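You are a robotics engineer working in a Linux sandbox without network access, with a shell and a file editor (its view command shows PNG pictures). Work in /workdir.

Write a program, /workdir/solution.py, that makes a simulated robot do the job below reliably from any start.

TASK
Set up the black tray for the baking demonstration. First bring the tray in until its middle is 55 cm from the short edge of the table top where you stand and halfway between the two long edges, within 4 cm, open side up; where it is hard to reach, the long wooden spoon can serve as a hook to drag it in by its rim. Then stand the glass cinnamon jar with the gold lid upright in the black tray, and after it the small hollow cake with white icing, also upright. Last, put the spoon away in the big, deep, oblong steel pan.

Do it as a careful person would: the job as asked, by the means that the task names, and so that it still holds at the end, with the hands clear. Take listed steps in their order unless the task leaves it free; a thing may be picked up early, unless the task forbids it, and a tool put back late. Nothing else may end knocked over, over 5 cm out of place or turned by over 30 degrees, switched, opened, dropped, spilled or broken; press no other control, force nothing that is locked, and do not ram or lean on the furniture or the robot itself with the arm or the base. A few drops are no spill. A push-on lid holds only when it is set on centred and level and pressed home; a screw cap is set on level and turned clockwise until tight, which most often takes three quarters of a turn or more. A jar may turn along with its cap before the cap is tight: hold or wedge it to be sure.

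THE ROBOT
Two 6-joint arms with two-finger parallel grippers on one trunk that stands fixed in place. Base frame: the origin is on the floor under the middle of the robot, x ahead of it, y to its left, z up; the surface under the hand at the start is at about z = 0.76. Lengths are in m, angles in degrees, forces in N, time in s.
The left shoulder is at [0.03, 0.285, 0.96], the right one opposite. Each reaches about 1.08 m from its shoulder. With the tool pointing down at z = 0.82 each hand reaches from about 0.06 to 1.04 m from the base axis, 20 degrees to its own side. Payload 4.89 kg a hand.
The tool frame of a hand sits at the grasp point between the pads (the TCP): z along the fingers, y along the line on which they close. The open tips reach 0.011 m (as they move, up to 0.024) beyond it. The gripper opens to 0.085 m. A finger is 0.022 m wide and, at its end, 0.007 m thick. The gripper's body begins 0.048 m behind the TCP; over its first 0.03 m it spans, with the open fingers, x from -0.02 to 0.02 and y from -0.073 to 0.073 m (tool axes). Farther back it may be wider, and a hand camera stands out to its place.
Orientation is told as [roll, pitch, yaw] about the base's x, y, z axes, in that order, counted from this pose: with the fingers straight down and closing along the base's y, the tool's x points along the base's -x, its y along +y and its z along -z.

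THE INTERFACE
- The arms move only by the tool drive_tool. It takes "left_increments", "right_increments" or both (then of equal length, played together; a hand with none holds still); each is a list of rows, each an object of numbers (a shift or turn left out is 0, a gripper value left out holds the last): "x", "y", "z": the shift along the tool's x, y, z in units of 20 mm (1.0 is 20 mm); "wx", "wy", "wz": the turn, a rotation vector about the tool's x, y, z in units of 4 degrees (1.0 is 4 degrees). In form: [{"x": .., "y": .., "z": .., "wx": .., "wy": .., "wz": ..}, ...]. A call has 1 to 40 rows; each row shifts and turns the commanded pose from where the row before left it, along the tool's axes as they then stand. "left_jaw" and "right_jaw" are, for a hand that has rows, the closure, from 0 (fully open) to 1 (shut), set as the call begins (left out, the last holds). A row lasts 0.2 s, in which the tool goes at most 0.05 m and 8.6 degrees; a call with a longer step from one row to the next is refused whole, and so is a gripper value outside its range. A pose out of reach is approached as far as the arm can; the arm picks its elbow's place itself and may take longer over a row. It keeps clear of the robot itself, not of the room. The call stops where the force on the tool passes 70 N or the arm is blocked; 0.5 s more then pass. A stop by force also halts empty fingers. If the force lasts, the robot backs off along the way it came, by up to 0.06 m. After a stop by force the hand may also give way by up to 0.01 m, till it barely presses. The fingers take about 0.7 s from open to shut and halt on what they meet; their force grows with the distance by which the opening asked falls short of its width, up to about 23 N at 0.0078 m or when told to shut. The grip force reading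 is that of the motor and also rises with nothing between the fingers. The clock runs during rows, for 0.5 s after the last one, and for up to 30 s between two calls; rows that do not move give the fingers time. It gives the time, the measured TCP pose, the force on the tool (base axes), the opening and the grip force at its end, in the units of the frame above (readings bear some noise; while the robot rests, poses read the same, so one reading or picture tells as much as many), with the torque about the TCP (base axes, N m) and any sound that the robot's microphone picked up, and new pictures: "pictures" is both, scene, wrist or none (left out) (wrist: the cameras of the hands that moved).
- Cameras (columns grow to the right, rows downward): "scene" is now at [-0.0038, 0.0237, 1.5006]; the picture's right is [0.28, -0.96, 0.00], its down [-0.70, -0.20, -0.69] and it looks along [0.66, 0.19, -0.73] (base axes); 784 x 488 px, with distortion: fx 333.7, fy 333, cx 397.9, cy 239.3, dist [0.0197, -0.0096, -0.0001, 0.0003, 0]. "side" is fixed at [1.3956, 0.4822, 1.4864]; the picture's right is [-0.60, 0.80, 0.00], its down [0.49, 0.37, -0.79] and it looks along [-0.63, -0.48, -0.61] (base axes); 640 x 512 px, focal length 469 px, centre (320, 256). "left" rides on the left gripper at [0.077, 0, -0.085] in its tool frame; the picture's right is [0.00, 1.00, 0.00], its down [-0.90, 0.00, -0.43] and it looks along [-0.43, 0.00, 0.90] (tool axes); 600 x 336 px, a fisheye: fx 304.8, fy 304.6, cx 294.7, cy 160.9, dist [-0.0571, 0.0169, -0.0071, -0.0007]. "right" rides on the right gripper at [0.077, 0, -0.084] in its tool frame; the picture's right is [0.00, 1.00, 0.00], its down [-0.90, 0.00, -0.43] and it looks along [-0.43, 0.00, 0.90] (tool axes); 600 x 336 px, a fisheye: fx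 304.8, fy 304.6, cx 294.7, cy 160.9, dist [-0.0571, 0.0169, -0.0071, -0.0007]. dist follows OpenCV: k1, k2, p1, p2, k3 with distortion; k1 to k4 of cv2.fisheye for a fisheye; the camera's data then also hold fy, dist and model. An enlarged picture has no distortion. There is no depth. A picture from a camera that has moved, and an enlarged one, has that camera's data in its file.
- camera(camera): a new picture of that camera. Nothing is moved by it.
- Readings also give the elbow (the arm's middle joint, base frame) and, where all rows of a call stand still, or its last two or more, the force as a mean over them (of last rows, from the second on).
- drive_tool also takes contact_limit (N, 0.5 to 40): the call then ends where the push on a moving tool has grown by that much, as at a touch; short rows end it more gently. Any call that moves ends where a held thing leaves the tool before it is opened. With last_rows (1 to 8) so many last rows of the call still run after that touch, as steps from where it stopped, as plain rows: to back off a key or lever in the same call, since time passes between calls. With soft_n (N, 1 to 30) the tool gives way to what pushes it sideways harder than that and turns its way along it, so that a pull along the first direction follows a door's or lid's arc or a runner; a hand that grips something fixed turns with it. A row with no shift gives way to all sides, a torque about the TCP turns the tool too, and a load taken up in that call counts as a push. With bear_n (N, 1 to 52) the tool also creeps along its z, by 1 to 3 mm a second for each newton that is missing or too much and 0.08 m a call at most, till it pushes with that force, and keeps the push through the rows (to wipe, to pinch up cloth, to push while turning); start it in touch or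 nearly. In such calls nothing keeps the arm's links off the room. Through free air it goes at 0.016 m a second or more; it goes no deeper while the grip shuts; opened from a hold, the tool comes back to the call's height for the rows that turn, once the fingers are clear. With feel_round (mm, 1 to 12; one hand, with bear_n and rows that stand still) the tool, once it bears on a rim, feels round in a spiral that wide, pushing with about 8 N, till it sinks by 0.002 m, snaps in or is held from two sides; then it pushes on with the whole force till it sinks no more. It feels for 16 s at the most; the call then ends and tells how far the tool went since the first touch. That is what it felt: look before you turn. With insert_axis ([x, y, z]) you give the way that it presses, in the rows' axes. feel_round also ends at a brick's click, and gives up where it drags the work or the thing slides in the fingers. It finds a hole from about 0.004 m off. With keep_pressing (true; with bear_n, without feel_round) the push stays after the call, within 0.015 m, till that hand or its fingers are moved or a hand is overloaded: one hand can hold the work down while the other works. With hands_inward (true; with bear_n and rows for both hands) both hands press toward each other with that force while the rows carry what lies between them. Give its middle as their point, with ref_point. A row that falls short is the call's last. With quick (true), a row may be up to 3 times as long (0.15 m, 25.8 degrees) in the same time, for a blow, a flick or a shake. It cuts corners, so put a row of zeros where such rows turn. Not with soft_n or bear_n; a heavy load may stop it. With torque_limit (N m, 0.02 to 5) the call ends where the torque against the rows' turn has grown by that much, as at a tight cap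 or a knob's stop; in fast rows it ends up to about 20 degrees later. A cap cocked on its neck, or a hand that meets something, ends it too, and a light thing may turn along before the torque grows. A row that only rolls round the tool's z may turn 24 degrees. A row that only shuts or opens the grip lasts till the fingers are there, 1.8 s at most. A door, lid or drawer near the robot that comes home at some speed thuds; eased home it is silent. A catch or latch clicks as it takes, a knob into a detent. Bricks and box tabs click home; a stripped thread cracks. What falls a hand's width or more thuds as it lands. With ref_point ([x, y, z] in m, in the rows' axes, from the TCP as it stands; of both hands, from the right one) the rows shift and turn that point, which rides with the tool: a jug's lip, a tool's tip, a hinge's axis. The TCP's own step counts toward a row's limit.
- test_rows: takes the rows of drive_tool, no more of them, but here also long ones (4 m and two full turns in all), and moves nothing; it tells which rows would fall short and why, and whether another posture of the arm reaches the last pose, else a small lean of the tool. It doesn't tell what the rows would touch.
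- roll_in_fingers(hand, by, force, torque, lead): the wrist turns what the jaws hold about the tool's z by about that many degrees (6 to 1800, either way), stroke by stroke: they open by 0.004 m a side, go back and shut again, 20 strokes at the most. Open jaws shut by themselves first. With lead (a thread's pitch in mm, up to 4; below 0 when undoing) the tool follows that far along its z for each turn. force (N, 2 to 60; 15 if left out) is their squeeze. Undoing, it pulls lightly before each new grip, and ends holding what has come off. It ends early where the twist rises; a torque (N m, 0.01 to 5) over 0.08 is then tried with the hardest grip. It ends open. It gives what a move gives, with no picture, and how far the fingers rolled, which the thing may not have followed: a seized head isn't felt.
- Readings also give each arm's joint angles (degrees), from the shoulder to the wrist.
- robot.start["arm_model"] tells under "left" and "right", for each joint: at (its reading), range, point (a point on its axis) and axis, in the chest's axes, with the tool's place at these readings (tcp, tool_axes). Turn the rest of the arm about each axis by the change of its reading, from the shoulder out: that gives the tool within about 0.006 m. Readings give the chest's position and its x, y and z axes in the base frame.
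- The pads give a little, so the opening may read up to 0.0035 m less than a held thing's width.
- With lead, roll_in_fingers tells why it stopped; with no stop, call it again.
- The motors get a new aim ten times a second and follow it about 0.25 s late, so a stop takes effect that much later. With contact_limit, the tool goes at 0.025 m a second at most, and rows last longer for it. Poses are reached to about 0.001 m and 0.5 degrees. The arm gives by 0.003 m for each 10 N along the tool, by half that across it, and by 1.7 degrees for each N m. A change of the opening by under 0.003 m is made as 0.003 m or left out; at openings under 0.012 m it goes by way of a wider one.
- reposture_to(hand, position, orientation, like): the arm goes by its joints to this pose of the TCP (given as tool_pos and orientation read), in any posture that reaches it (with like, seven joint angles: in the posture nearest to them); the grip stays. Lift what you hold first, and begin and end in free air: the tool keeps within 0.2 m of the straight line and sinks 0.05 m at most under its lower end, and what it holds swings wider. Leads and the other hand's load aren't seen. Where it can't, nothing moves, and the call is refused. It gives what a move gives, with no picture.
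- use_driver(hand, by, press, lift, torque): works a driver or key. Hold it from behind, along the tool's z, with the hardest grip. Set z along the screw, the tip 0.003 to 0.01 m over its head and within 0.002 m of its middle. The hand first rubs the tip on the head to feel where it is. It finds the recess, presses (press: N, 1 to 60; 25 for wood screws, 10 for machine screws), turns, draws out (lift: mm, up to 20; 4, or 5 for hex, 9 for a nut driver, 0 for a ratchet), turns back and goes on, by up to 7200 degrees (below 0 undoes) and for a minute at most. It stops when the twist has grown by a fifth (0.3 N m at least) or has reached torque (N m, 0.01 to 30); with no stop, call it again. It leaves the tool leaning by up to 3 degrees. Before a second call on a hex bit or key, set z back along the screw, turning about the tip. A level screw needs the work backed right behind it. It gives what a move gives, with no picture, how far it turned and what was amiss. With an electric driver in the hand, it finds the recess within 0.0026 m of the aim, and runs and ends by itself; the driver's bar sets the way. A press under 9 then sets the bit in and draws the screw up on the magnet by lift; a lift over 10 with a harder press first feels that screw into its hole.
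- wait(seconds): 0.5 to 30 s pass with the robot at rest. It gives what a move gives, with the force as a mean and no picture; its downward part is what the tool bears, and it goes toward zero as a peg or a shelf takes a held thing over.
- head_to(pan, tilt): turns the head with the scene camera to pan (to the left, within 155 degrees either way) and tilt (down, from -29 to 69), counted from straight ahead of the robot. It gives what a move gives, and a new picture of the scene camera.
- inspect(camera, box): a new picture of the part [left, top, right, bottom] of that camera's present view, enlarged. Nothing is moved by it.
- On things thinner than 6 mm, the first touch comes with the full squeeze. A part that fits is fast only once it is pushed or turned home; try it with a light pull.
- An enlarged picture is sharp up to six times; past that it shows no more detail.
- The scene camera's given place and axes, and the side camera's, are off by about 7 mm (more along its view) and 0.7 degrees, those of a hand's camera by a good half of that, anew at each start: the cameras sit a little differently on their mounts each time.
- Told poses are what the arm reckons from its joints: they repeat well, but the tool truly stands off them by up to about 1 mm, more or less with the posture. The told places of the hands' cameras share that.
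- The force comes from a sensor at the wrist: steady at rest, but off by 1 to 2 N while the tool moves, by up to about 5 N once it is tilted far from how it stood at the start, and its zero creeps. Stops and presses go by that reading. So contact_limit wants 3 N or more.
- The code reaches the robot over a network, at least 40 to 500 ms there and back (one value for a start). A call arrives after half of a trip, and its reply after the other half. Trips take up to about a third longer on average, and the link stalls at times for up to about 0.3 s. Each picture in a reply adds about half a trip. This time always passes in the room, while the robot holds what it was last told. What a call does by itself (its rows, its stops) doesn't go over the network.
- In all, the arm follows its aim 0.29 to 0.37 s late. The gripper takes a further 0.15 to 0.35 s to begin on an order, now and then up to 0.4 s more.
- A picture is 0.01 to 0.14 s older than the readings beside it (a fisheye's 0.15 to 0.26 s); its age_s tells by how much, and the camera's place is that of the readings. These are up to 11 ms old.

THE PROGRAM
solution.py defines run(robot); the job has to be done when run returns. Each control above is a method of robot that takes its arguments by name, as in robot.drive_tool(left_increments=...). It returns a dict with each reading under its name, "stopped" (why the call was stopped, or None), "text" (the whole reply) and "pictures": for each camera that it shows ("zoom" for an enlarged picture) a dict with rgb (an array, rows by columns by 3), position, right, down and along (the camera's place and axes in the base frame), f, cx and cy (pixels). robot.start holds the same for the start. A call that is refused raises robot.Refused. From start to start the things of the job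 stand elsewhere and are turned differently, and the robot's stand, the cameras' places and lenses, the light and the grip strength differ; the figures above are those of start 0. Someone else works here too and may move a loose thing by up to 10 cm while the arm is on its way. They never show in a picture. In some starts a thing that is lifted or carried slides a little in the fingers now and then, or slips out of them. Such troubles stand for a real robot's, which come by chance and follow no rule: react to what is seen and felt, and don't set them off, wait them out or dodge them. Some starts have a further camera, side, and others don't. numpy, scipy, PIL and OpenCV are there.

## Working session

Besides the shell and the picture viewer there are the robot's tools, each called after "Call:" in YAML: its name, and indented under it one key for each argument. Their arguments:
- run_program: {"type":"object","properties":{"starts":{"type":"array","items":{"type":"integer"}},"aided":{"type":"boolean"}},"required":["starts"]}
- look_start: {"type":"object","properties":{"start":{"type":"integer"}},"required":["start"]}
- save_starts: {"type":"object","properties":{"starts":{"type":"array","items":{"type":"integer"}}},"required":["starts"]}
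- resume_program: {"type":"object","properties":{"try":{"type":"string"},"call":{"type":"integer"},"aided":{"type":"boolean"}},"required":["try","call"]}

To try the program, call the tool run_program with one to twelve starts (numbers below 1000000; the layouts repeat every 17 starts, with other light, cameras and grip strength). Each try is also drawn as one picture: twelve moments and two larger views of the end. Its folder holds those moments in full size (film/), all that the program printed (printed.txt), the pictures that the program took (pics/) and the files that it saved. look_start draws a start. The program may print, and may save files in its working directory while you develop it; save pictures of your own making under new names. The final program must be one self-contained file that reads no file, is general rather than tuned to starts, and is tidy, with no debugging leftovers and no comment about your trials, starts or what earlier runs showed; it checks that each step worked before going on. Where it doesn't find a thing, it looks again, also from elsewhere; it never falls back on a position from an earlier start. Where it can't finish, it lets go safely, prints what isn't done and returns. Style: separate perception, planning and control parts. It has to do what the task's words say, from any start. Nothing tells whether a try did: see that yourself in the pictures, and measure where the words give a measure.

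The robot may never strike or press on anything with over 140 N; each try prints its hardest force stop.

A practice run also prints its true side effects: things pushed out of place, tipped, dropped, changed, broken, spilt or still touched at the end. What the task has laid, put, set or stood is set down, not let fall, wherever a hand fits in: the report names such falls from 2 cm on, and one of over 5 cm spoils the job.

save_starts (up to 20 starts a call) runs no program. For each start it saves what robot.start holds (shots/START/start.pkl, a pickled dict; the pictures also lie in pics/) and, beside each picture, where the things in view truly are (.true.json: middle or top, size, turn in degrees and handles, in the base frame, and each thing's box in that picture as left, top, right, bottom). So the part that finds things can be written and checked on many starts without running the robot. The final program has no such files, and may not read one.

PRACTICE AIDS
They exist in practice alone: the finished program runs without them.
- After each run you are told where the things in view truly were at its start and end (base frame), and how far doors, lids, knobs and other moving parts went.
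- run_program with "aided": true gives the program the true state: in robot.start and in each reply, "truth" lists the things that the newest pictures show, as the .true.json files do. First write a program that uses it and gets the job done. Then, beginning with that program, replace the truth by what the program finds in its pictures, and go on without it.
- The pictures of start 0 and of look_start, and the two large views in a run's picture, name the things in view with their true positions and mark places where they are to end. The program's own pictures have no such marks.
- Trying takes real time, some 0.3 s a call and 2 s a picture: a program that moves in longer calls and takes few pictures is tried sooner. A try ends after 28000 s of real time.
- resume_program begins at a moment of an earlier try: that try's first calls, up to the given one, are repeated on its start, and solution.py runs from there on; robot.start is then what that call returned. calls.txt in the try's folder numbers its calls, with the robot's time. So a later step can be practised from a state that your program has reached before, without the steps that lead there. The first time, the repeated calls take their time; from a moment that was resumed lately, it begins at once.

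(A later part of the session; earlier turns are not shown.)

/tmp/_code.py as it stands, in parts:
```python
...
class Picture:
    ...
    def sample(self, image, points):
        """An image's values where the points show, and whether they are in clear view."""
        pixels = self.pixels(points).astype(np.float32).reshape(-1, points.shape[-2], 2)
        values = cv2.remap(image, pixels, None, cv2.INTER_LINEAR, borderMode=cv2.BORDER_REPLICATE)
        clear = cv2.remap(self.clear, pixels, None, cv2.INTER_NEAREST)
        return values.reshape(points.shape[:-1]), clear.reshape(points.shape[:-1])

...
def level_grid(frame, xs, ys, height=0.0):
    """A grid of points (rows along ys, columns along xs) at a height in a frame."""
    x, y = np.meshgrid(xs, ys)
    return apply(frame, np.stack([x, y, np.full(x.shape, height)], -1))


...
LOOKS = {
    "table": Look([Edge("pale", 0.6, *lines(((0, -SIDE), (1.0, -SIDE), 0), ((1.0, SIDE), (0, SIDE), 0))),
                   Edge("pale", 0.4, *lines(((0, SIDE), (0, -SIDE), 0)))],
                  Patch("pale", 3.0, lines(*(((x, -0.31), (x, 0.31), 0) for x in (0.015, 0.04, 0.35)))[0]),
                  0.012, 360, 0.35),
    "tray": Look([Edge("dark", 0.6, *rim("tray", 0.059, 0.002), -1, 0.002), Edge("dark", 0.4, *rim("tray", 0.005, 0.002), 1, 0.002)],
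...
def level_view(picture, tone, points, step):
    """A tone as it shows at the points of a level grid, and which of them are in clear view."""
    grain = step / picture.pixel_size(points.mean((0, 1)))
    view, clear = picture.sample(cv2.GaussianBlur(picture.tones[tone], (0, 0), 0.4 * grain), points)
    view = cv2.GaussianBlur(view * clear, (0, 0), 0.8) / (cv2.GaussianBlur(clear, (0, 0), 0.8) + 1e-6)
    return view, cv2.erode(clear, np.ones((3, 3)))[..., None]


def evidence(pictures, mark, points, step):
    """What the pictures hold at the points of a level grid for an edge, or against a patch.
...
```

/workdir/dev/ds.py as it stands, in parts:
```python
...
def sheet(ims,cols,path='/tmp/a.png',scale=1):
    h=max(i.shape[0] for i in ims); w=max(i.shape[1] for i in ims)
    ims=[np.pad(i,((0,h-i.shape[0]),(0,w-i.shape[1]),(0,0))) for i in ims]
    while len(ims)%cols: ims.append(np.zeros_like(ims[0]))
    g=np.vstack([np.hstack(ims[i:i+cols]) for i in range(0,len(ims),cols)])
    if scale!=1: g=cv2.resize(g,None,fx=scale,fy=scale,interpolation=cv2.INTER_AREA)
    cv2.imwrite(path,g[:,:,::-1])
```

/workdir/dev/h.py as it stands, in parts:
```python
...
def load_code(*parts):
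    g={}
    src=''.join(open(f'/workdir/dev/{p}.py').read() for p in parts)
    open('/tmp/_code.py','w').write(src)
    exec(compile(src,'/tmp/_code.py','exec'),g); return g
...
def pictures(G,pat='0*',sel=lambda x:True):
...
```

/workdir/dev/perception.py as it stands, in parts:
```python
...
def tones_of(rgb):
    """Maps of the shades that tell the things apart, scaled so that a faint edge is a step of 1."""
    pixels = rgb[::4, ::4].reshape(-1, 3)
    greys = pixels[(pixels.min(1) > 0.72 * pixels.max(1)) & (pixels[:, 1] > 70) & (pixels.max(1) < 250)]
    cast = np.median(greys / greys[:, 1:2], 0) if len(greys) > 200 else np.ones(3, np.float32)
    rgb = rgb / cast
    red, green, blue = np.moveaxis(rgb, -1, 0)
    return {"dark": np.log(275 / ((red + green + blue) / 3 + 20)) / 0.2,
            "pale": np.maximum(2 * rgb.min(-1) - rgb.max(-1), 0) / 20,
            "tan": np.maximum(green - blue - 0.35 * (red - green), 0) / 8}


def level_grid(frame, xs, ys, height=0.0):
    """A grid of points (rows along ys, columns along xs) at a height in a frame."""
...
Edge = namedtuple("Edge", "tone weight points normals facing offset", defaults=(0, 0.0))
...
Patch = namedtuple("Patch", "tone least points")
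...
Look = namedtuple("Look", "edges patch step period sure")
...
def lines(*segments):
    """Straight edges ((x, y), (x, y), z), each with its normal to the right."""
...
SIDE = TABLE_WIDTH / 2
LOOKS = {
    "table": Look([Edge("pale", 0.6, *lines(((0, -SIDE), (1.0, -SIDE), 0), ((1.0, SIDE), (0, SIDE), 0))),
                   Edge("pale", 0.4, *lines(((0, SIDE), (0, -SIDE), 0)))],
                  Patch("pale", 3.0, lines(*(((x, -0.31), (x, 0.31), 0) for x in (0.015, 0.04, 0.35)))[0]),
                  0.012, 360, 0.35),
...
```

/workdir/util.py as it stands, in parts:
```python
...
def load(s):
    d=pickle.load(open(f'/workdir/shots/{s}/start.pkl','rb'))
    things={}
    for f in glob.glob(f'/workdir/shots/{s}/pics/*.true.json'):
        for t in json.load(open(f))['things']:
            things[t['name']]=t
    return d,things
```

```bash
cd /workdir && cat dev/control.py dev/proxy.py dev/trace.py dev/h.py dev/ds.py; cat /tmp/t9.py; ls runs
```

```text
# ======================================================================================
# Control
# ======================================================================================

FINGERS_DOWN = np.diag([-1.0, 1.0, -1.0])
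ROW_SHIFT, ROW_TURN, ROW_TIME, MOST_ROWS = 0.02, 4.0, 0.2, 40
BRISK, STEADY, DRAG, GENTLE, CREEP = 0.20, 0.12, 0.06, 0.025, 0.008     # speeds in m/s


class Trouble(Exception):
    """Something went otherwise than planned; the step may be tried again."""


class Hand:
    """One arm with its gripper and camera."""

    def __init__(self, robot, side):
        self.robot, self.side = robot, side
        self.arm = Arm(side, robot.start)
        self.reading = robot.start

    @property
    def pose(self):
        turn = Rotation.from_euler("xyz", self.reading[self.side + "_orientation"], degrees=True)
        return make_pose(self.reading[self.side + "_tool_pos"], turn.as_matrix() @ FINGERS_DOWN)

    @property
    def opening(self):
        return self.reading[self.side + "_gripper_width"]

    @property
    def squeeze(self):
        return self.reading[self.side + "_grasp_force"]

    def _drive(self, rows, opening=None, **options):
        if opening is not None:
            options[self.side + "_jaw"] = float(np.clip(1 - opening / OPEN, 0, 1))
        self.reading = self.robot.drive_tool(**{self.side + "_increments": rows}, **options)
        return self.reading["stopped"]

    def _rows(self, path, speed):
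        """Rows that run from the present pose along the path, easing in and out."""
        path = np.concatenate([self.pose[None], path])
        turn_speed = np.radians(38.0 if speed >= BRISK else 28.0)
        times = [max(np.linalg.norm(place_of(b) - place_of(a)) / speed,
                     np.linalg.norm(turn_between(a, b)) / turn_speed, 1e-6) for a, b in zip(path, path[1:])]
        times = np.concatenate([[0], np.cumsum(times)])
        shares = np.concatenate([[0.5], np.ones(int(times[-1] / ROW_TIME)), [0.5]])
        rows, last = [], path[0]
        for index in np.interp(np.cumsum(shares) / shares.sum() * times[-1], times, np.arange(len(path))):
            i = min(int(index), len(path) - 2)
            pose = between(path[i], path[i + 1], [index - i])[0]
            shift = last[:3, :3].T @ (place_of(pose) - place_of(last)) / ROW_SHIFT
            turn = np.degrees(turn_between(last, pose)) / ROW_TURN
            rows.append(dict(zip(("x", "y", "z", "wx", "wy", "wz"), map(float, (*shift, *turn)))))
            last = pose
        return rows

    def follow(self, path, speed=STEADY, opening=None, **options):
        """Moves through the poses; returns why the robot stopped early, or None."""
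        rows = self._rows(np.reshape(path, (-1, 4, 4)), speed)
        for first in range(0, len(rows), MOST_ROWS):
            stopped = self._drive(rows[first:first + MOST_ROWS], opening, **options)
            if stopped:
                return stopped
        return None

    def go(self, path, speed=STEADY, opening=None):
        """A move that is expected to meet nothing."""
        stopped = self.follow(path, speed, opening)
        miss = np.linalg.norm(place_of(self.pose) - place_of(np.reshape(path, (-1, 4, 4))[-1]))
        if stopped or miss > 0.015:
            raise Trouble(f"the {self.side} hand didn't get there: {stopped or 'out of reach'}")

    def feel(self, goal, speed=GENTLE, force=4.0):
        """Moves towards the goal till it touches something; returns the way that is left."""
        self.follow(goal, speed, contact_limit=force)
        return np.linalg.norm(place_of(self.pose) - place_of(goal))

    def travel(self, goal, things, opening=None):
        for leg in self.arm.free_way(self.pose, goal, things, max(self.opening, opening or 0)):
            self.go(leg, BRISK, opening)

    def set_opening(self, opening):
        if self._drive([{}], opening):      # a light touch can end the call before the fingers are there
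            self._drive([{}], opening)

    def squeeze_softly(self, width):
        """Shuts by small steps on something soft, to a hold well below the force that dents it."""
        for squash in (-0.006, 0.001, 0.0045, 0.008):
            self.set_opening(width - squash)

    def pause(self, rows):
        self._drive([{}] * rows)

    def take_picture(self):
        self._drive([{}], pictures="wrist")
        return self.reading["pictures"][self.side]



class Load:
    """A jar, cake or spoon in a hand."""

    GRIP_WIDTHS = {"jar": (0.052, 0.07), "cake": (0.045, 0.06), "spoon": (0.005, 0.018)}

    def __init__(self, hand, name, pose):
        self.hand, self.name = hand, name
        self.held = inverse(hand.pose) @ pose
        self.held[1, 3] = 0.0           # the fingers bring it to their middle

    @property
    def pose(self):
        return self.hand.pose @ self.held

    def is_held(self):
        def seems_so():
            least, most = self.GRIP_WIDTHS[self.name]
            return least < self.hand.opening < most and self.hand.squeeze > 0.8

        for _ in range(2):              # a light grip may waver for a moment
            if not seems_so():
                self.hand.pause(5)
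        return seems_so()

    def grasp(self):
        if self.name == "cake":
            self.hand.squeeze_softly(SHAPES["cake"].width)
        else:
            self.hand.set_opening(0.0)
        if not self.is_held():
            raise Trouble(f"the fingers didn't get hold of the {self.name}")

    def _move(self, poses, speed=STEADY, **options):
        """Takes the thing through the poses, or till it touches something if a contact_limit is given."""
        path = np.reshape(poses, (-1, 4, 4)) @ inverse(self.held)
        for _ in range(4):
            stopped = self.hand.follow(path, speed, **options)
            if not self.is_held():
                raise Trouble(f"the {self.name} slipped out of the fingers")
            if not stopped or (options and "left the tool" not in stopped):
                return
            if "left the tool" not in stopped:
                break
            nearest = np.argmin(np.linalg.norm(place_of(path) - place_of(self.hand.pose), axis=1))
            path = path[min(nearest + 1, len(path) - 1):]
        raise Trouble(f"the {self.name} couldn't be carried on: {stopped}")

    def carry(self, target, things):
        """Lifts the thing and brings it over the target."""
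        up, across, _ = carry_legs(self.name, self.pose, target, without(things, self.name))
        self._move(up[1:])
        self._move(across[1:])

    def note_slide(self, picture):
        """Measures how far the spoon has slid along its handle."""
        seen = find([picture], LOOKS[self.name], self.pose, (0.03, 0.002), 2)
        if seen.score > LOOKS[self.name].sure:
            self.held = self.held @ level_pose((inverse(self.pose) @ seen.pose)[0, 3], 0.0, 0.0)

    def set_down(self, spot):
        """Lowers the thing until it is felt to stand."""
        self._move(shifted(spot, (self.pose[2, 3] - spot[2, 3]) * UP), DRAG)
        self._move(shifted(spot, 0.015 * UP), GENTLE, contact_limit=4.0)
        if self.pose[2, 3] - spot[2, 3] > 0.04:
            raise Trouble(f"something is in the way of the {self.name}")
        self._move(shifted(spot, -0.003 * UP), CREEP, contact_limit=3.0)

class Proxy:
    """Development only: logs every call."""
    def __init__(s,robot):
        s._r=robot; s.start=robot.start; s.Refused=robot.Refused; s.f=open('log.txt','w'); s.n=0; s.last=robot.start; s.pics=0; s.truth={t['name']:t for t in robot.start.get('truth') or []}
    def __getattr__(s,name):
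        fn=getattr(s._r,name)
        def call(**k):
            rep=fn(**k); s.n+=1; s.last=rep
            s.pics+=len(rep.get('pictures') or {})
            for t in rep.get('truth') or []:
                o=s.truth.get(t['name']); s.truth[t['name']]=t
                if o and 'centre' in t and np.linalg.norm(np.subtract(o['centre'],t['centre']))>0.003: print('      truth',t['name'],o['centre'],'->',t['centre'],'yaw',o['yaw'],t['yaw'],'tilt',t['tilt'],file=s.f)
            side='left' if 'left_increments' in k else 'right' if 'right_increments' in k else None
            args={a:(len(b) if 'incr' in a else round(b,3) if isinstance(b,float) else b) for a,b in k.items()}
            txt=f"  [{s.n}] {name} {args} t={rep.get('t')}"
            if side: txt+=f" p={rep[side+'_tool_pos']} w={rep[side+'_gripper_width']} g={rep[side+'_grasp_force']} F={rep[side+'_force']}"
            if rep.get('stopped'): txt+=' STOP '+rep['stopped'][:90]
            extra=[l for l in rep['text'].split('\n') if not l.startswith(('left','right','t:','chest','head','stopped')) and name=='drive_tool']
            print(txt.replace("_increments","").replace("'",""),*extra,file=s.f,flush=True)
            return rep
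        return call


# ---- development only ----
import builtins, functools, pickle, time
np.set_printoptions(suppress=True,precision=4,linewidth=200)
_NAMES={'black tray':'tray','sealed cinnamon jar':'jar','mini iced cake':'cake','wooden spoon':'spoon','deep steel pan':'pan','lidded tub':'tub'}
_run,_find,_mount=run,find,find_mount
def run(robot):
    robot=Proxy(robot); log=functools.partial(builtins.print,file=robot.f,flush=True)
    def both(*a,**k):
        builtins.print(*a,**k)
        if not k: log('PRINT',*a)
    def truth():
        return {_NAMES[t['name']]:t for t in robot.truth.values() if t['name'] in _NAMES}
    def find(pictures,look,around,reach,turn=180.0):
        t=time.process_time(); r=_find(pictures,look,around,reach,turn); name=[k for k,v in LOOKS.items() if v is look][0]
        T=truth().get(name); e=''
        if T: e=f" err {1000*(r.pose[0,3]-T['centre'][0]):.0f},{1000*(r.pose[1,3]-T['centre'][1]):.0f} yaw {wrap(yaw_of(r.pose)-T['yaw'],look.period or 1):.0f}"
        log(f"FIND {name} #{robot.n} reach {reach} at {place_of(r.pose)} yaw {yaw_of(r.pose):.1f} moved {1000*gap(r.pose,around):.0f} score {r.score:.2f} share {r.share:.2f}{e} cpu {time.process_time()-t:.1f}")
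        return r
    def find_mount(p,t):
        M=_mount(p,t); log('MOUNT',M[:3,3]*1000,Rotation.from_matrix(M[:3,:3]).as_rotvec(degrees=True)); return M
    shots=[]; _hp,_head=Scene.hand_picture,Scene.head_picture
    def keep(cam,tool=None,opening=None,mount=np.eye(4)):
        import inspect
        shots.append(dict(call=robot.n,cam=cam,pic={k:v for k,v in robot.last['pictures'][cam].items() if k!='rgb'},tool=tool,opening=opening,mount=mount,truth=dict(robot.truth),tag=[f.function for f in inspect.stack()[2:5]]))
    def hp(s,hand):
        P=_hp(s,hand); keep(hand.side,hand.pose,hand.opening,s.mounts[hand.side]); return P
    def head(s,*a):
        P=_head(s,*a); keep('scene'); return P
    Scene.hand_picture,Scene.head_picture=hp,head
    globals().update(print=both,find=find,find_mount=find_mount)
    try: _run(robot)
    finally: pickle.dump(shots,open('shots.pkl','wb'))
import sys,pickle,glob,time
sys.path.insert(0,'/workdir/dev')
from ds import *
def load_code(*parts):
    g={}
    src=''.join(open(f'/workdir/dev/{p}.py').read() for p in parts)
    open('/tmp/_code.py','w').write(src)
    exec(compile(src,'/tmp/_code.py','exec'),g); return g
NAMES={'black tray':'tray','sealed cinnamon jar':'jar','mini iced cake':'cake','wooden spoon':'spoon','deep steel pan':'pan','lidded tub':'tub'}
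LONG={v:k for k,v in NAMES.items()}
np.set_printoptions(suppress=True,precision=4,linewidth=200)
import os
def true_pose(G,x,n):
    t=x['truth'].get(LONG[n])
    if t is None: return None
    return G['level_pose'](t['centre'][0],t['centre'][1],0.76 if n in('pan','tub') else t['centre'][2]-G['SHAPES'][n].height/2,t['yaw'])
def mounts_of(G,n,d):
    f=f'/workdir/runs/{n}/mounts.pkl'
    if os.path.exists(f): return pickle.load(open(f,'rb'))
    M={'scene':np.eye(4)}
    for side in('left','right'):
        Ps=[]
        for x in d['data']:
            if x['tag']=='survey' and x['cam']==side:
                P=G['Picture'](x['pic']); P.hide_fingers(*x['hands'][side]); Ps.append(P)
        M[side]=G['find_mount'](Ps,d['table'])
    pickle.dump(M,open(f,'wb')); return M
def pictures(G,pat='0*',sel=lambda x:True):
    for n,d in runs(pat):
        M=mounts_of(G,n,d)
        first={}
        for x in d['data'][::-1]: first.update(x['truth'])
        for x in d['data']: x['truth']={**first,**x['truth']}
        for i,x in enumerate(d['data']):
            if sel(x):
                P=G['Picture'](x['pic'],M[x['cam']])
                if x['cam']!='scene': P.hide_fingers(*x['hands'][x['cam']])
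                yield f'{n[4:]}:{i}',d,x,P

def draw(G,P,look,pose,im,col=(0,255,0)):
    for e in look.edges:
        for uv in P.pixels(G['apply'](pose,e.points[::12])):
            if abs(uv).max()<2000: cv2.circle(im,(int(round(uv[0])),int(round(uv[1]))),0,col,-1)
def err(G,T,P,period):
    e=G['inverse'](T)@P; return e[0,3]*1000,e[1,3]*1000,G['wrap'](G['yaw_of'](e),period) if period else 0
import pickle,glob,cv2,numpy as np
def runs(pat='0*'):
    for f in sorted(glob.glob(f'/workdir/runs/{pat}/data.pkl')):
        yield f.split('/')[-2],pickle.load(open(f,'rb'))
def sheet(ims,cols,path='/tmp/a.png',scale=1):
    h=max(i.shape[0] for i in ims); w=max(i.shape[1] for i in ims)
    ims=[np.pad(i,((0,h-i.shape[0]),(0,w-i.shape[1]),(0,0))) for i in ims]
    while len(ims)%cols: ims.append(np.zeros_like(ims[0]))
    g=np.vstack([np.hstack(ims[i:i+cols]) for i in range(0,len(ims),cols)])
    if scale!=1: g=cv2.resize(g,None,fx=scale,fy=scale,interpolation=cv2.INTER_AREA)
    cv2.imwrite(path,g[:,:,::-1])
import sys; sys.path.insert(0,'/workdir/dev')
from h import *
G=load_code('base','perception','planning'); globals().update(G)
from itertools import groupby
for n,grp in groupby(pictures(G,'00[48]*',sel=lambda x:x['tag'] in('survey',)),key=lambda r:r[0].split(':')[0]):
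    grp=list(grp); T=grp[0][1]['table']; Ps=[g[3] for g in grp]
    r=find(Ps,LOOKS['table'],T@level_pose(-.02,.01,0,.5),0.05,3); print(n,np.round(err(G,T,r.pose,360),1),round(r.score,2),round(r.share,2))
002_start0
003_start0
004_start1
004_start3
004_start5
005_start0
005_start3
005_start5
006_start5
007_start3
008_start24
008_start25
008_start27
008_start29
008_start31
008_start33
010_start40
010_start41
```

```bash
cd /workdir && ls runs/010_start41 runs/010_start41/pics runs/010_start40/pics shots | head -100; grep -v "^  \[" runs/010_start41/log.txt | head -12; python -c "
import sys; sys.path.insert(0,'dev')
from ds import *
import glob
fs=sorted(glob.glob('runs/010_start41/pics/*'))
print(fs[:14])
"
```

```text
runs/010_start40/pics:
000_left.json
000_left.png
000_right.json
000_right.png
000_scene.json
000_scene.png
000_side.json
000_side.png
003_scene.json
003_scene.png
006_left.json
006_left.png
008_left.json
008_left.png
011_left.json
011_left.png
015_right.json
015_right.png
017_right.json
017_right.png
020_right.json
020_right.png
024_left.json
024_left.png
027_left.json
027_left.png
030_left.json
030_left.png
033_left.json
033_left.png
035_left.json
035_left.png
038_left.json
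038_left.png
040_left.json
040_left.png
042_left.json
042_left.png
045_left.json
045_left.png
047_left.json
047_left.png
050_left.json
050_left.png
052_left.json
052_left.png

runs/010_start41:
calls.txt
film
film.png
log.txt
pics
printed.txt
solution.py

runs/010_start41/pics:
000_left.json
000_left.png
000_right.json
000_right.png
000_scene.json
000_scene.png
000_side.json
000_side.png
003_scene.json
003_scene.png
006_left.json
006_left.png
008_left.json
008_left.png
011_left.json
011_left.png
016_right.json
016_right.png
018_right.json
018_right.png
021_right.json
021_right.png
025_left.json
025_left.png
028_left.json
028_left.png
031_left.json
031_left.png
034_left.json
034_left.png
038_right.json
038_right.png
043_left.json
043_left.png
047_left.json
047_left.png
049_left.json
049_left.png
059_left.json
059_left.png
061_left.json
061_left.png
FIND table pic1 reach (0.3, 0.5) at [0.2323 0.2006 0.76  ] yaw -0.1 moved 233 score 0.55 share 1.00 cpu 1.7
MOUNT [-2.8557 -2.3222  5.904 ] [ 0.1356 -0.2224  0.262 ]
MOUNT [ 2.2584  1.6335 -0.7926] [-0.0114 -0.0882 -0.1224]
FIND table pic7 reach 0.05 at [0.1843 0.1953 0.76  ] yaw 0.5 moved 48 score 0.44 share 0.81 cpu 1.2
FIND tub pic7 reach (0.55, 0.33) at [0.4835 0.4557 0.76  ] yaw 4.5 moved 358 score 0.74 share 1.00 err -2,6 yaw -0 cpu 0.1
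FIND tub pic8 reach 0.17 at [0.486  0.4504 0.76  ] yaw 4.7 moved 6 score 0.68 share 1.00 err 1,0 yaw -0 cpu 0.1
FIND pan pic8 reach (0.55, 0.33) at [0.3917 0.0708 0.76  ] yaw -90.5 moved 366 score 0.54 share 1.00 err -8,1 yaw -0 cpu 0.5
FIND pan pic9 reach 0.17 at [0.399  0.0698 0.76  ] yaw -90.0 moved 7 score 0.60 share 0.96 err -1,-0 yaw 0 cpu 0.4
FIND spoon pic9 reach (0.55, 0.33) at [0.5744 0.3618 0.76  ] yaw -87.9 moved 227 score 0.31 share 1.00 err -4,12 yaw 2 cpu 1.6
FIND spoon pic10 reach 0.17 at [0.5778 0.3512 0.76  ] yaw -90.2 moved 11 score 0.60 share 1.00 err -0,1 yaw -0 cpu 0.8
FIND jar pic10 reach (0.55, 0.33) at [ 0.6364 -0.088   0.76  ] yaw 0.5 moved 304 score 0.70 share 1.00 err -9,-2 yaw -0 cpu 0.0
FIND jar pic11 reach 0.17 at [ 0.6446 -0.086   0.76  ] yaw 0.5 moved 8 score 0.80 share 1.00 err -0,0 yaw -0 cpu 0.0
['runs/010_start41/pics/000_left.json', 'runs/010_start41/pics/000_left.png', 'runs/010_start41/pics/000_right.json', 'runs/010_start41/pics/000_right.png', 'runs/010_start41/pics/000_scene.json', 'runs/010_start41/pics/000_scene.png', 'runs/010_start41/pics/000_side.json', 'runs/010_start41/pics/000_side.png', 'runs/010_start41/pics/003_scene.json', 'runs/010_start41/pics/003_scene.png', 'runs/010_start41/pics/006_left.json', 'runs/010_start41/pics/006_left.png', 'runs/010_start41/pics/008_left.json', 'runs/010_start41/pics/008_left.png']
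```

```bash
cd /workdir && python -c "
import sys; sys.path.insert(0,'dev')
from ds import *
ims=[cv2.imread(f'runs/010_start41/pics/{n}.png')[:,:,::-1] for n in ['006_left','008_left','011_left','016_right','018_right','021_right']]
sheet(ims,2,'/tmp/a.png')
"; ls shots/0 shots/5; python - <<'E'
import json,glob
f=glob.glob('/workdir/shots/5/**/*scene*.true.json',recursive=True); print(f)
d=json.load(open(f[0]))
for t in (d if isinstance(d,list) else d.get('things',d)): print(t)
E
```

```text
shots/0:
pics
start.pkl

shots/5:
pics
start.pkl
['/workdir/shots/5/pics/000_scene.true.json']
{'name': 'black tray', 'centre': [0.996, -0.38, 0.791], 'size': [0.3, 0.22, 0.06], 'yaw': -26.0, 'tilt': 0, 'foot_top_z': [0.761, 0.821], 'box': [452, 137, 536, 210]}
{'name': 'skirted table top', 'top': [1.092, -0.527, 0.76], 'size': [1.74, 0.6], 'yaw': 135.0}
{'name': 'sealed cinnamon jar', 'centre': [0.542, -0.367, 0.807], 'size': [0.064, 0.064, 0.095], 'yaw': -116.0, 'tilt': 0, 'foot_top_z': [0.76, 0.855], 'box': [516, 248, 550, 289]}
{'name': 'mini iced cake', 'centre': [0.924, -0.746, 0.802], 'size': [0.06, 0.057, 0.085], 'yaw': -91.0, 'tilt': 0, 'foot_top_z': [0.76, 0.845], 'box': [595, 162, 626, 193]}
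{'name': 'wooden spoon', 'centre': [0.797, -0.02, 0.768], 'size': [0.299, 0.048, 0.016], 'yaw': -135.0, 'tilt': 0, 'foot_top_z': [0.76, 0.776], 'handles': [[0.84, 0.022, 0.766]], 'box': [373, 203, 433, 240]}
{'name': 'deep steel pan', 'centre': [0.474, -0.092, 0.814], 'size': [0.259, 0.194, 0.1], 'yaw': -135.0, 'tilt': 0, 'foot_top_z': [0.764, 0.864], 'box': [358, 230, 503, 363]}
{'name': 'steel tray', 'centre': [0.474, -0.092, 0.78], 'size': [0.319, 0.259, 0.04], 'yaw': -135.0, 'tilt': 0, 'foot_top_z': [0.76, 0.8], 'box': [343, 278, 516, 385]}
```

View /tmp/a.png

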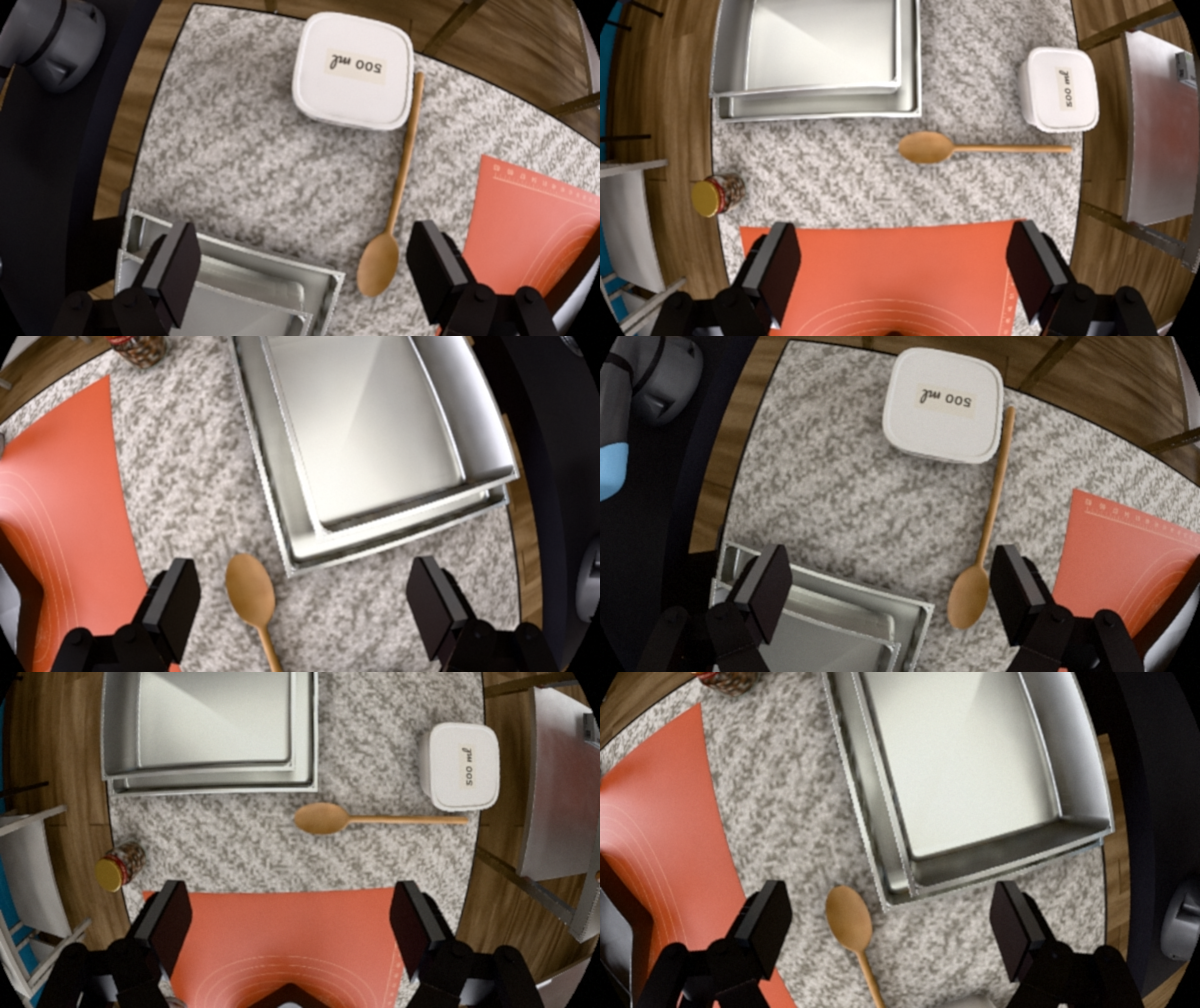

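View /workdir/runs/010_start41/pics/003_scene.png

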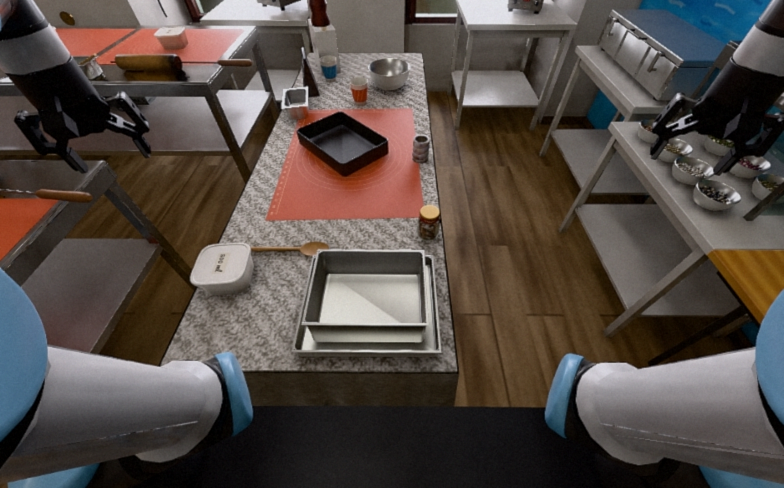

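```bash
cd /workdir && cat > /tmp/s1.py <<'E'
import sys; sys.path.insert(0,'dev')
from ds import *
fs=['runs/010_start41/pics/003_scene.png','runs/010_start40/pics/003_scene.png','runs/010_start41/pics/006_left.png','runs/010_start41/pics/021_right.png','runs/010_start40/pics/008_left.png','runs/010_start40/pics/020_right.png']
ims=[]
def speck(rgb):
    g=np.log(rgb.mean(-1)+20).astype(np.float32)
    g=cv2.GaussianBlur(g,(0,0),0.7)
    e=np.sqrt(np.maximum(cv2.cornerMinEigenVal(g,7,3),0))
    return e
for f in fs:
    rgb=cv2.imread(f)[:,:,::-1].astype(np.float32)
    e=speck(rgb); print(np.percentile(e,[20,50,80,95]))
    pale=np.maximum(2*rgb.min(-1)-rgb.max(-1),0)
    e=e*np.clip(cv2.blur(pale,(5,5))/60,0,1)
    ims+=[rgb.astype(np.uint8),np.repeat(np.clip(e*255/0.04,0,255).astype(np.uint8)[...,None],3,2)]
sheet(ims,4,'/tmp/a.png',0.6)
E
python /tmp/s1.py
```

```text
[0.01134903 0.02250476 0.05039885 0.11932873]
[0.00631509 0.01657781 0.05454787 0.13055594]
[0.00876597 0.02143535 0.04648442 0.07150003]
[0.00579919 0.02271432 0.04748681 0.07514388]
[0.00847311 0.0209574  0.05502407 0.09027695]
[0.00451293 0.01856813 0.0562471  0.0880282 ]
```

View /tmp/a.png

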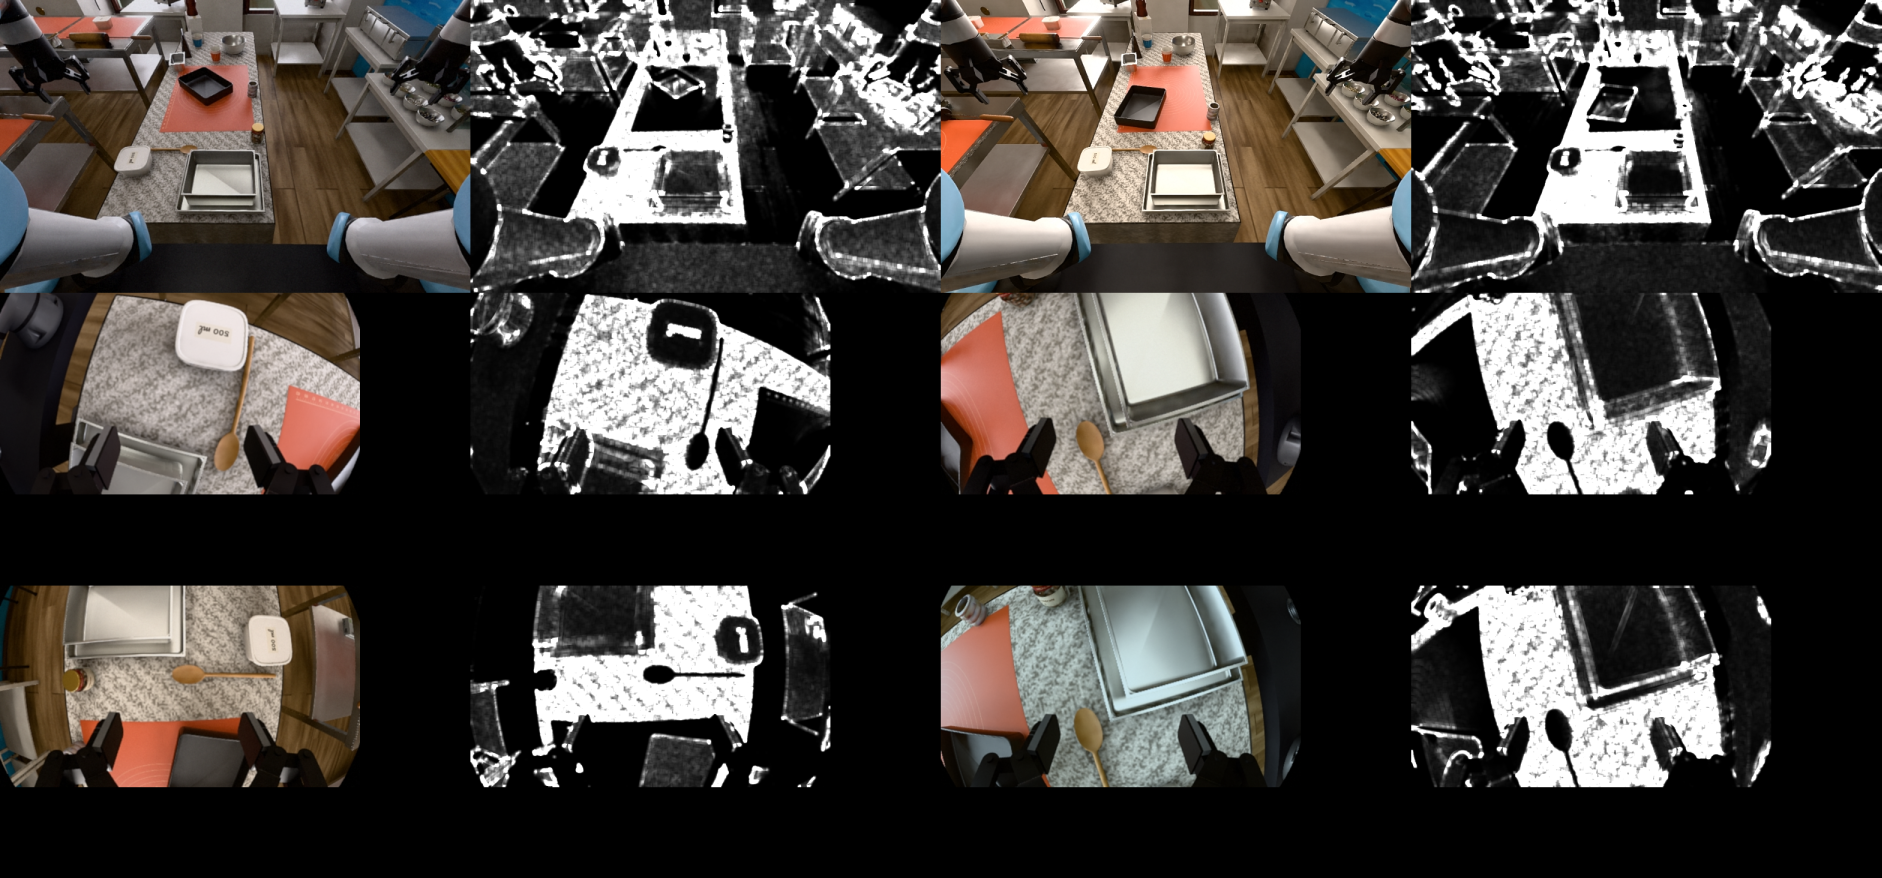

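```bash
cd /workdir && cat /tmp/t4.py | head -30; grep -n "table" dev/aid0.py dev/job0.py | head -20; python - <<'E'
import re
p='/workdir/dev/perception.py'; s=open(p).read()
s=s.replace('''    red, green, blue = np.moveaxis(rgb, -1, 0)
    return {"dark": np.log(275 / ((red + green + blue) / 3 + 20)) / 0.2,
            "pale": np.maximum(2 * rgb.min(-1) - rgb.max(-1), 0) / 20,
            "tan": np.maximum(green - blue - 0.35 * (red - green), 0) / 8}
''','''    red, green, blue = np.moveaxis(rgb, -1, 0)
    dark = np.log(275 / ((red + green + blue) / 3 + 20)) / 0.2
    pale = np.maximum(2 * rgb.min(-1) - rgb.max(-1), 0) / 20
    texture = np.sqrt(np.maximum(cv2.cornerMinEigenVal(cv2.GaussianBlur(dark, (0, 0), 0.7), 7), 0))
    return {"dark": dark, "pale": pale, "tan": np.maximum(green - blue - 0.35 * (red - green), 0) / 8,
            "speckled": np.clip(texture / 0.1 - 0.5, 0, 1) * np.minimum(pale, 3.0)}
''')
s=s.replace('''Look([Edge("pale", 0.6, *lines(((0, -SIDE), (1.0, -SIDE), 0), ((1.0, SIDE), (0, SIDE), 0))),
                   Edge("pale", 0.4, *lines(((0, SIDE), (0, -SIDE), 0)))],
                  Patch("pale", 3.0, lines(*(((x, -0.31), (x, 0.31), 0) for x in (0.015, 0.04, 0.35)))[0]),''','''Look([Edge("speckled", 0.6, *lines(((0, -SIDE), (1.0, -SIDE), 0), ((1.0, SIDE), (0, SIDE), 0))),
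                   Edge("speckled", 0.4, *lines(((0, SIDE), (0, -SIDE), 0)))],
                  Patch("speckled", 1.0, lines(((0.05, 0.05), (0.05, 0.3), 0), ((0.39, -0.3), (0.39, 0.3), 0))[0]),''')
open(p,'w').write(s)
E
python /tmp/t9.py
```

```text
import sys; sys.path.insert(0,'/workdir/dev')
from h import *
G=load_code('base','perception','planning'); globals().update(G)
ims=[]
for n,d,x,P in pictures(G,sel=lambda x:x['tag']=='head0'):
    t=time.time(); s=find([P],LOOKS['table'],level_pose(0.35,0),(0.3,0.5),80); 
    out=[f"{n} table %.0f %.0f %.1f"%err(G,d['table'],s.pose,360)+f" s{s.score:.2f}"]
    im=x['pic']['rgb'].copy(); draw(G,P,LOOKS['table'],s.pose,im)
    for k in('tray','jar','cake','spoon','pan','tub'):
        t=time.time(); r=find([P],LOOKS[k],s.pose@level_pose(0.55,0,0),(0.55,0.33)); T=true_pose(G,x,k)
        out.append(f"{k} {gap(T,r.pose)*1000:.0f} {err(G,T,r.pose,LOOKS[k].period)[2]:.0f} s{r.score:.2f}"); draw(G,P,LOOKS[k],r.pose,im)
    print(' | '.join(out)); ims.append(im[:420,100:700])
sheet(ims,3)
dev/aid0.py:7:        tb=s.T['skirted table top']; yaw=wrap(tb['yaw']+180); o=np.array(tb['top'])-direction(yaw)*0.898
dev/aid0.py:8:        s.table=level_pose(o[0],o[1],0.76,yaw)
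dev/aid0.py:33:        aim=apply(s.table,[[0.45,0,0]])[0]
dev/aid0.py:36:            h=s.use(side); tg=apply(s.table,[[0.28,0.03,0]])[0]
dev/aid0.py:38:                m,P=plan_view(h.arm,tg,s.things,h.pose,dist,yaw_of(s.table)+dh)
dev/aid0.py:40:        goal=apply(s.table,[[0.55,0,0]])[0]
dev/job0.py:7:        tb=s.T['skirted table top']; yaw=wrap(tb['yaw']+180); o=np.array(tb['top'])-direction(yaw)*0.898
dev/job0.py:8:        s.table=level_pose(o[0],o[1],0.76,yaw)
dev/job0.py:33:        aim=apply(s.table,[[0.45,0,0]])[0]
dev/job0.py:36:            h=s.use(side); tg=apply(s.table,[[0.28,0.03,0]])[0]
dev/job0.py:38:                m,P=plan_view(h.arm,tg,s.things,h.pose,dist,yaw_of(s.table)+dh)
dev/job0.py:40:        goal=apply(s.table,[[0.55,0,0]])[0]
dev/job0.py:94:    finally: pickle.dump(dict(table=a.table,data=a.data,start={k:v for k,v in robot.start.items() if k!='pictures'}),open('data.pkl','wb'))
start1 [-9.  14.5 -1.5] 0.23 0.87
start3 [-13.8  30.   -2.5] 0.22 0.88
start5 [-6.4  4.6 -0.5] 0.28 0.79
start24 [-26.3   2.4  -0.3] 0.2 0.89
start25 [-4.8  1.   0.1] 0.35 0.87
start27 [-25.2   5.6  -0.5] 0.13 0.86
start29 [-76.4  13.8  -1.5] 0.0 0.88
start31 [-69.7  10.8  -1. ] 0.01 0.79
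start33 [-14.9  26.6  -2.5] 0.23 0.89
```

```bash
cd /workdir && cat > /tmp/t10.py <<'E'
import sys; sys.path.insert(0,'/workdir/dev')
from h import *
G=load_code('base','perception','planning'); globals().update(G)
from itertools import groupby
ims=[]
for n,grp in groupby(pictures(G,'00[48]*',sel=lambda x:x['tag'] in('survey',)),key=lambda r:r[0].split(':')[0]):
    grp=list(grp); T=grp[0][1]['table']; Ps=[g[3] for g in grp]
    if n not in ('start3','start29','start5'): continue
    step=0.003
    pts=level_grid(T,np.arange(-0.15,1.05,step),np.arange(-0.45,0.45,step))
    tot=0;seen=0
    for P in Ps:
        v,c=level_view(P,'speckled',pts,step); tot+=v*c[...,0]; seen+=c[...,0]
    ims.append(np.repeat(np.clip(tot/np.maximum(seen,1)*80,0,255).astype(np.uint8)[...,None],3,2))
    f=evidence(Ps,LOOKS['table'].edges[0],pts,step)
    ims.append(np.clip(128+127*np.dstack([f[...,0],f[...,1],0*f[...,0]]),0,255).astype(np.uint8))
    P=Ps[1]; im=np.dstack([P.sample(P.rgb[...,k].copy(),pts)[0]*P.sample(P.clear,pts)[1] for k in range(3)]).astype(np.uint8); ims.append(im)
    for im in ims[-3:]: cv2.rectangle(im,(50,40),(500,260),(0,255,0),1)
sheet(ims,3,scale=1.3)
E
python /tmp/t10.py
```

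```text
(no output)
```

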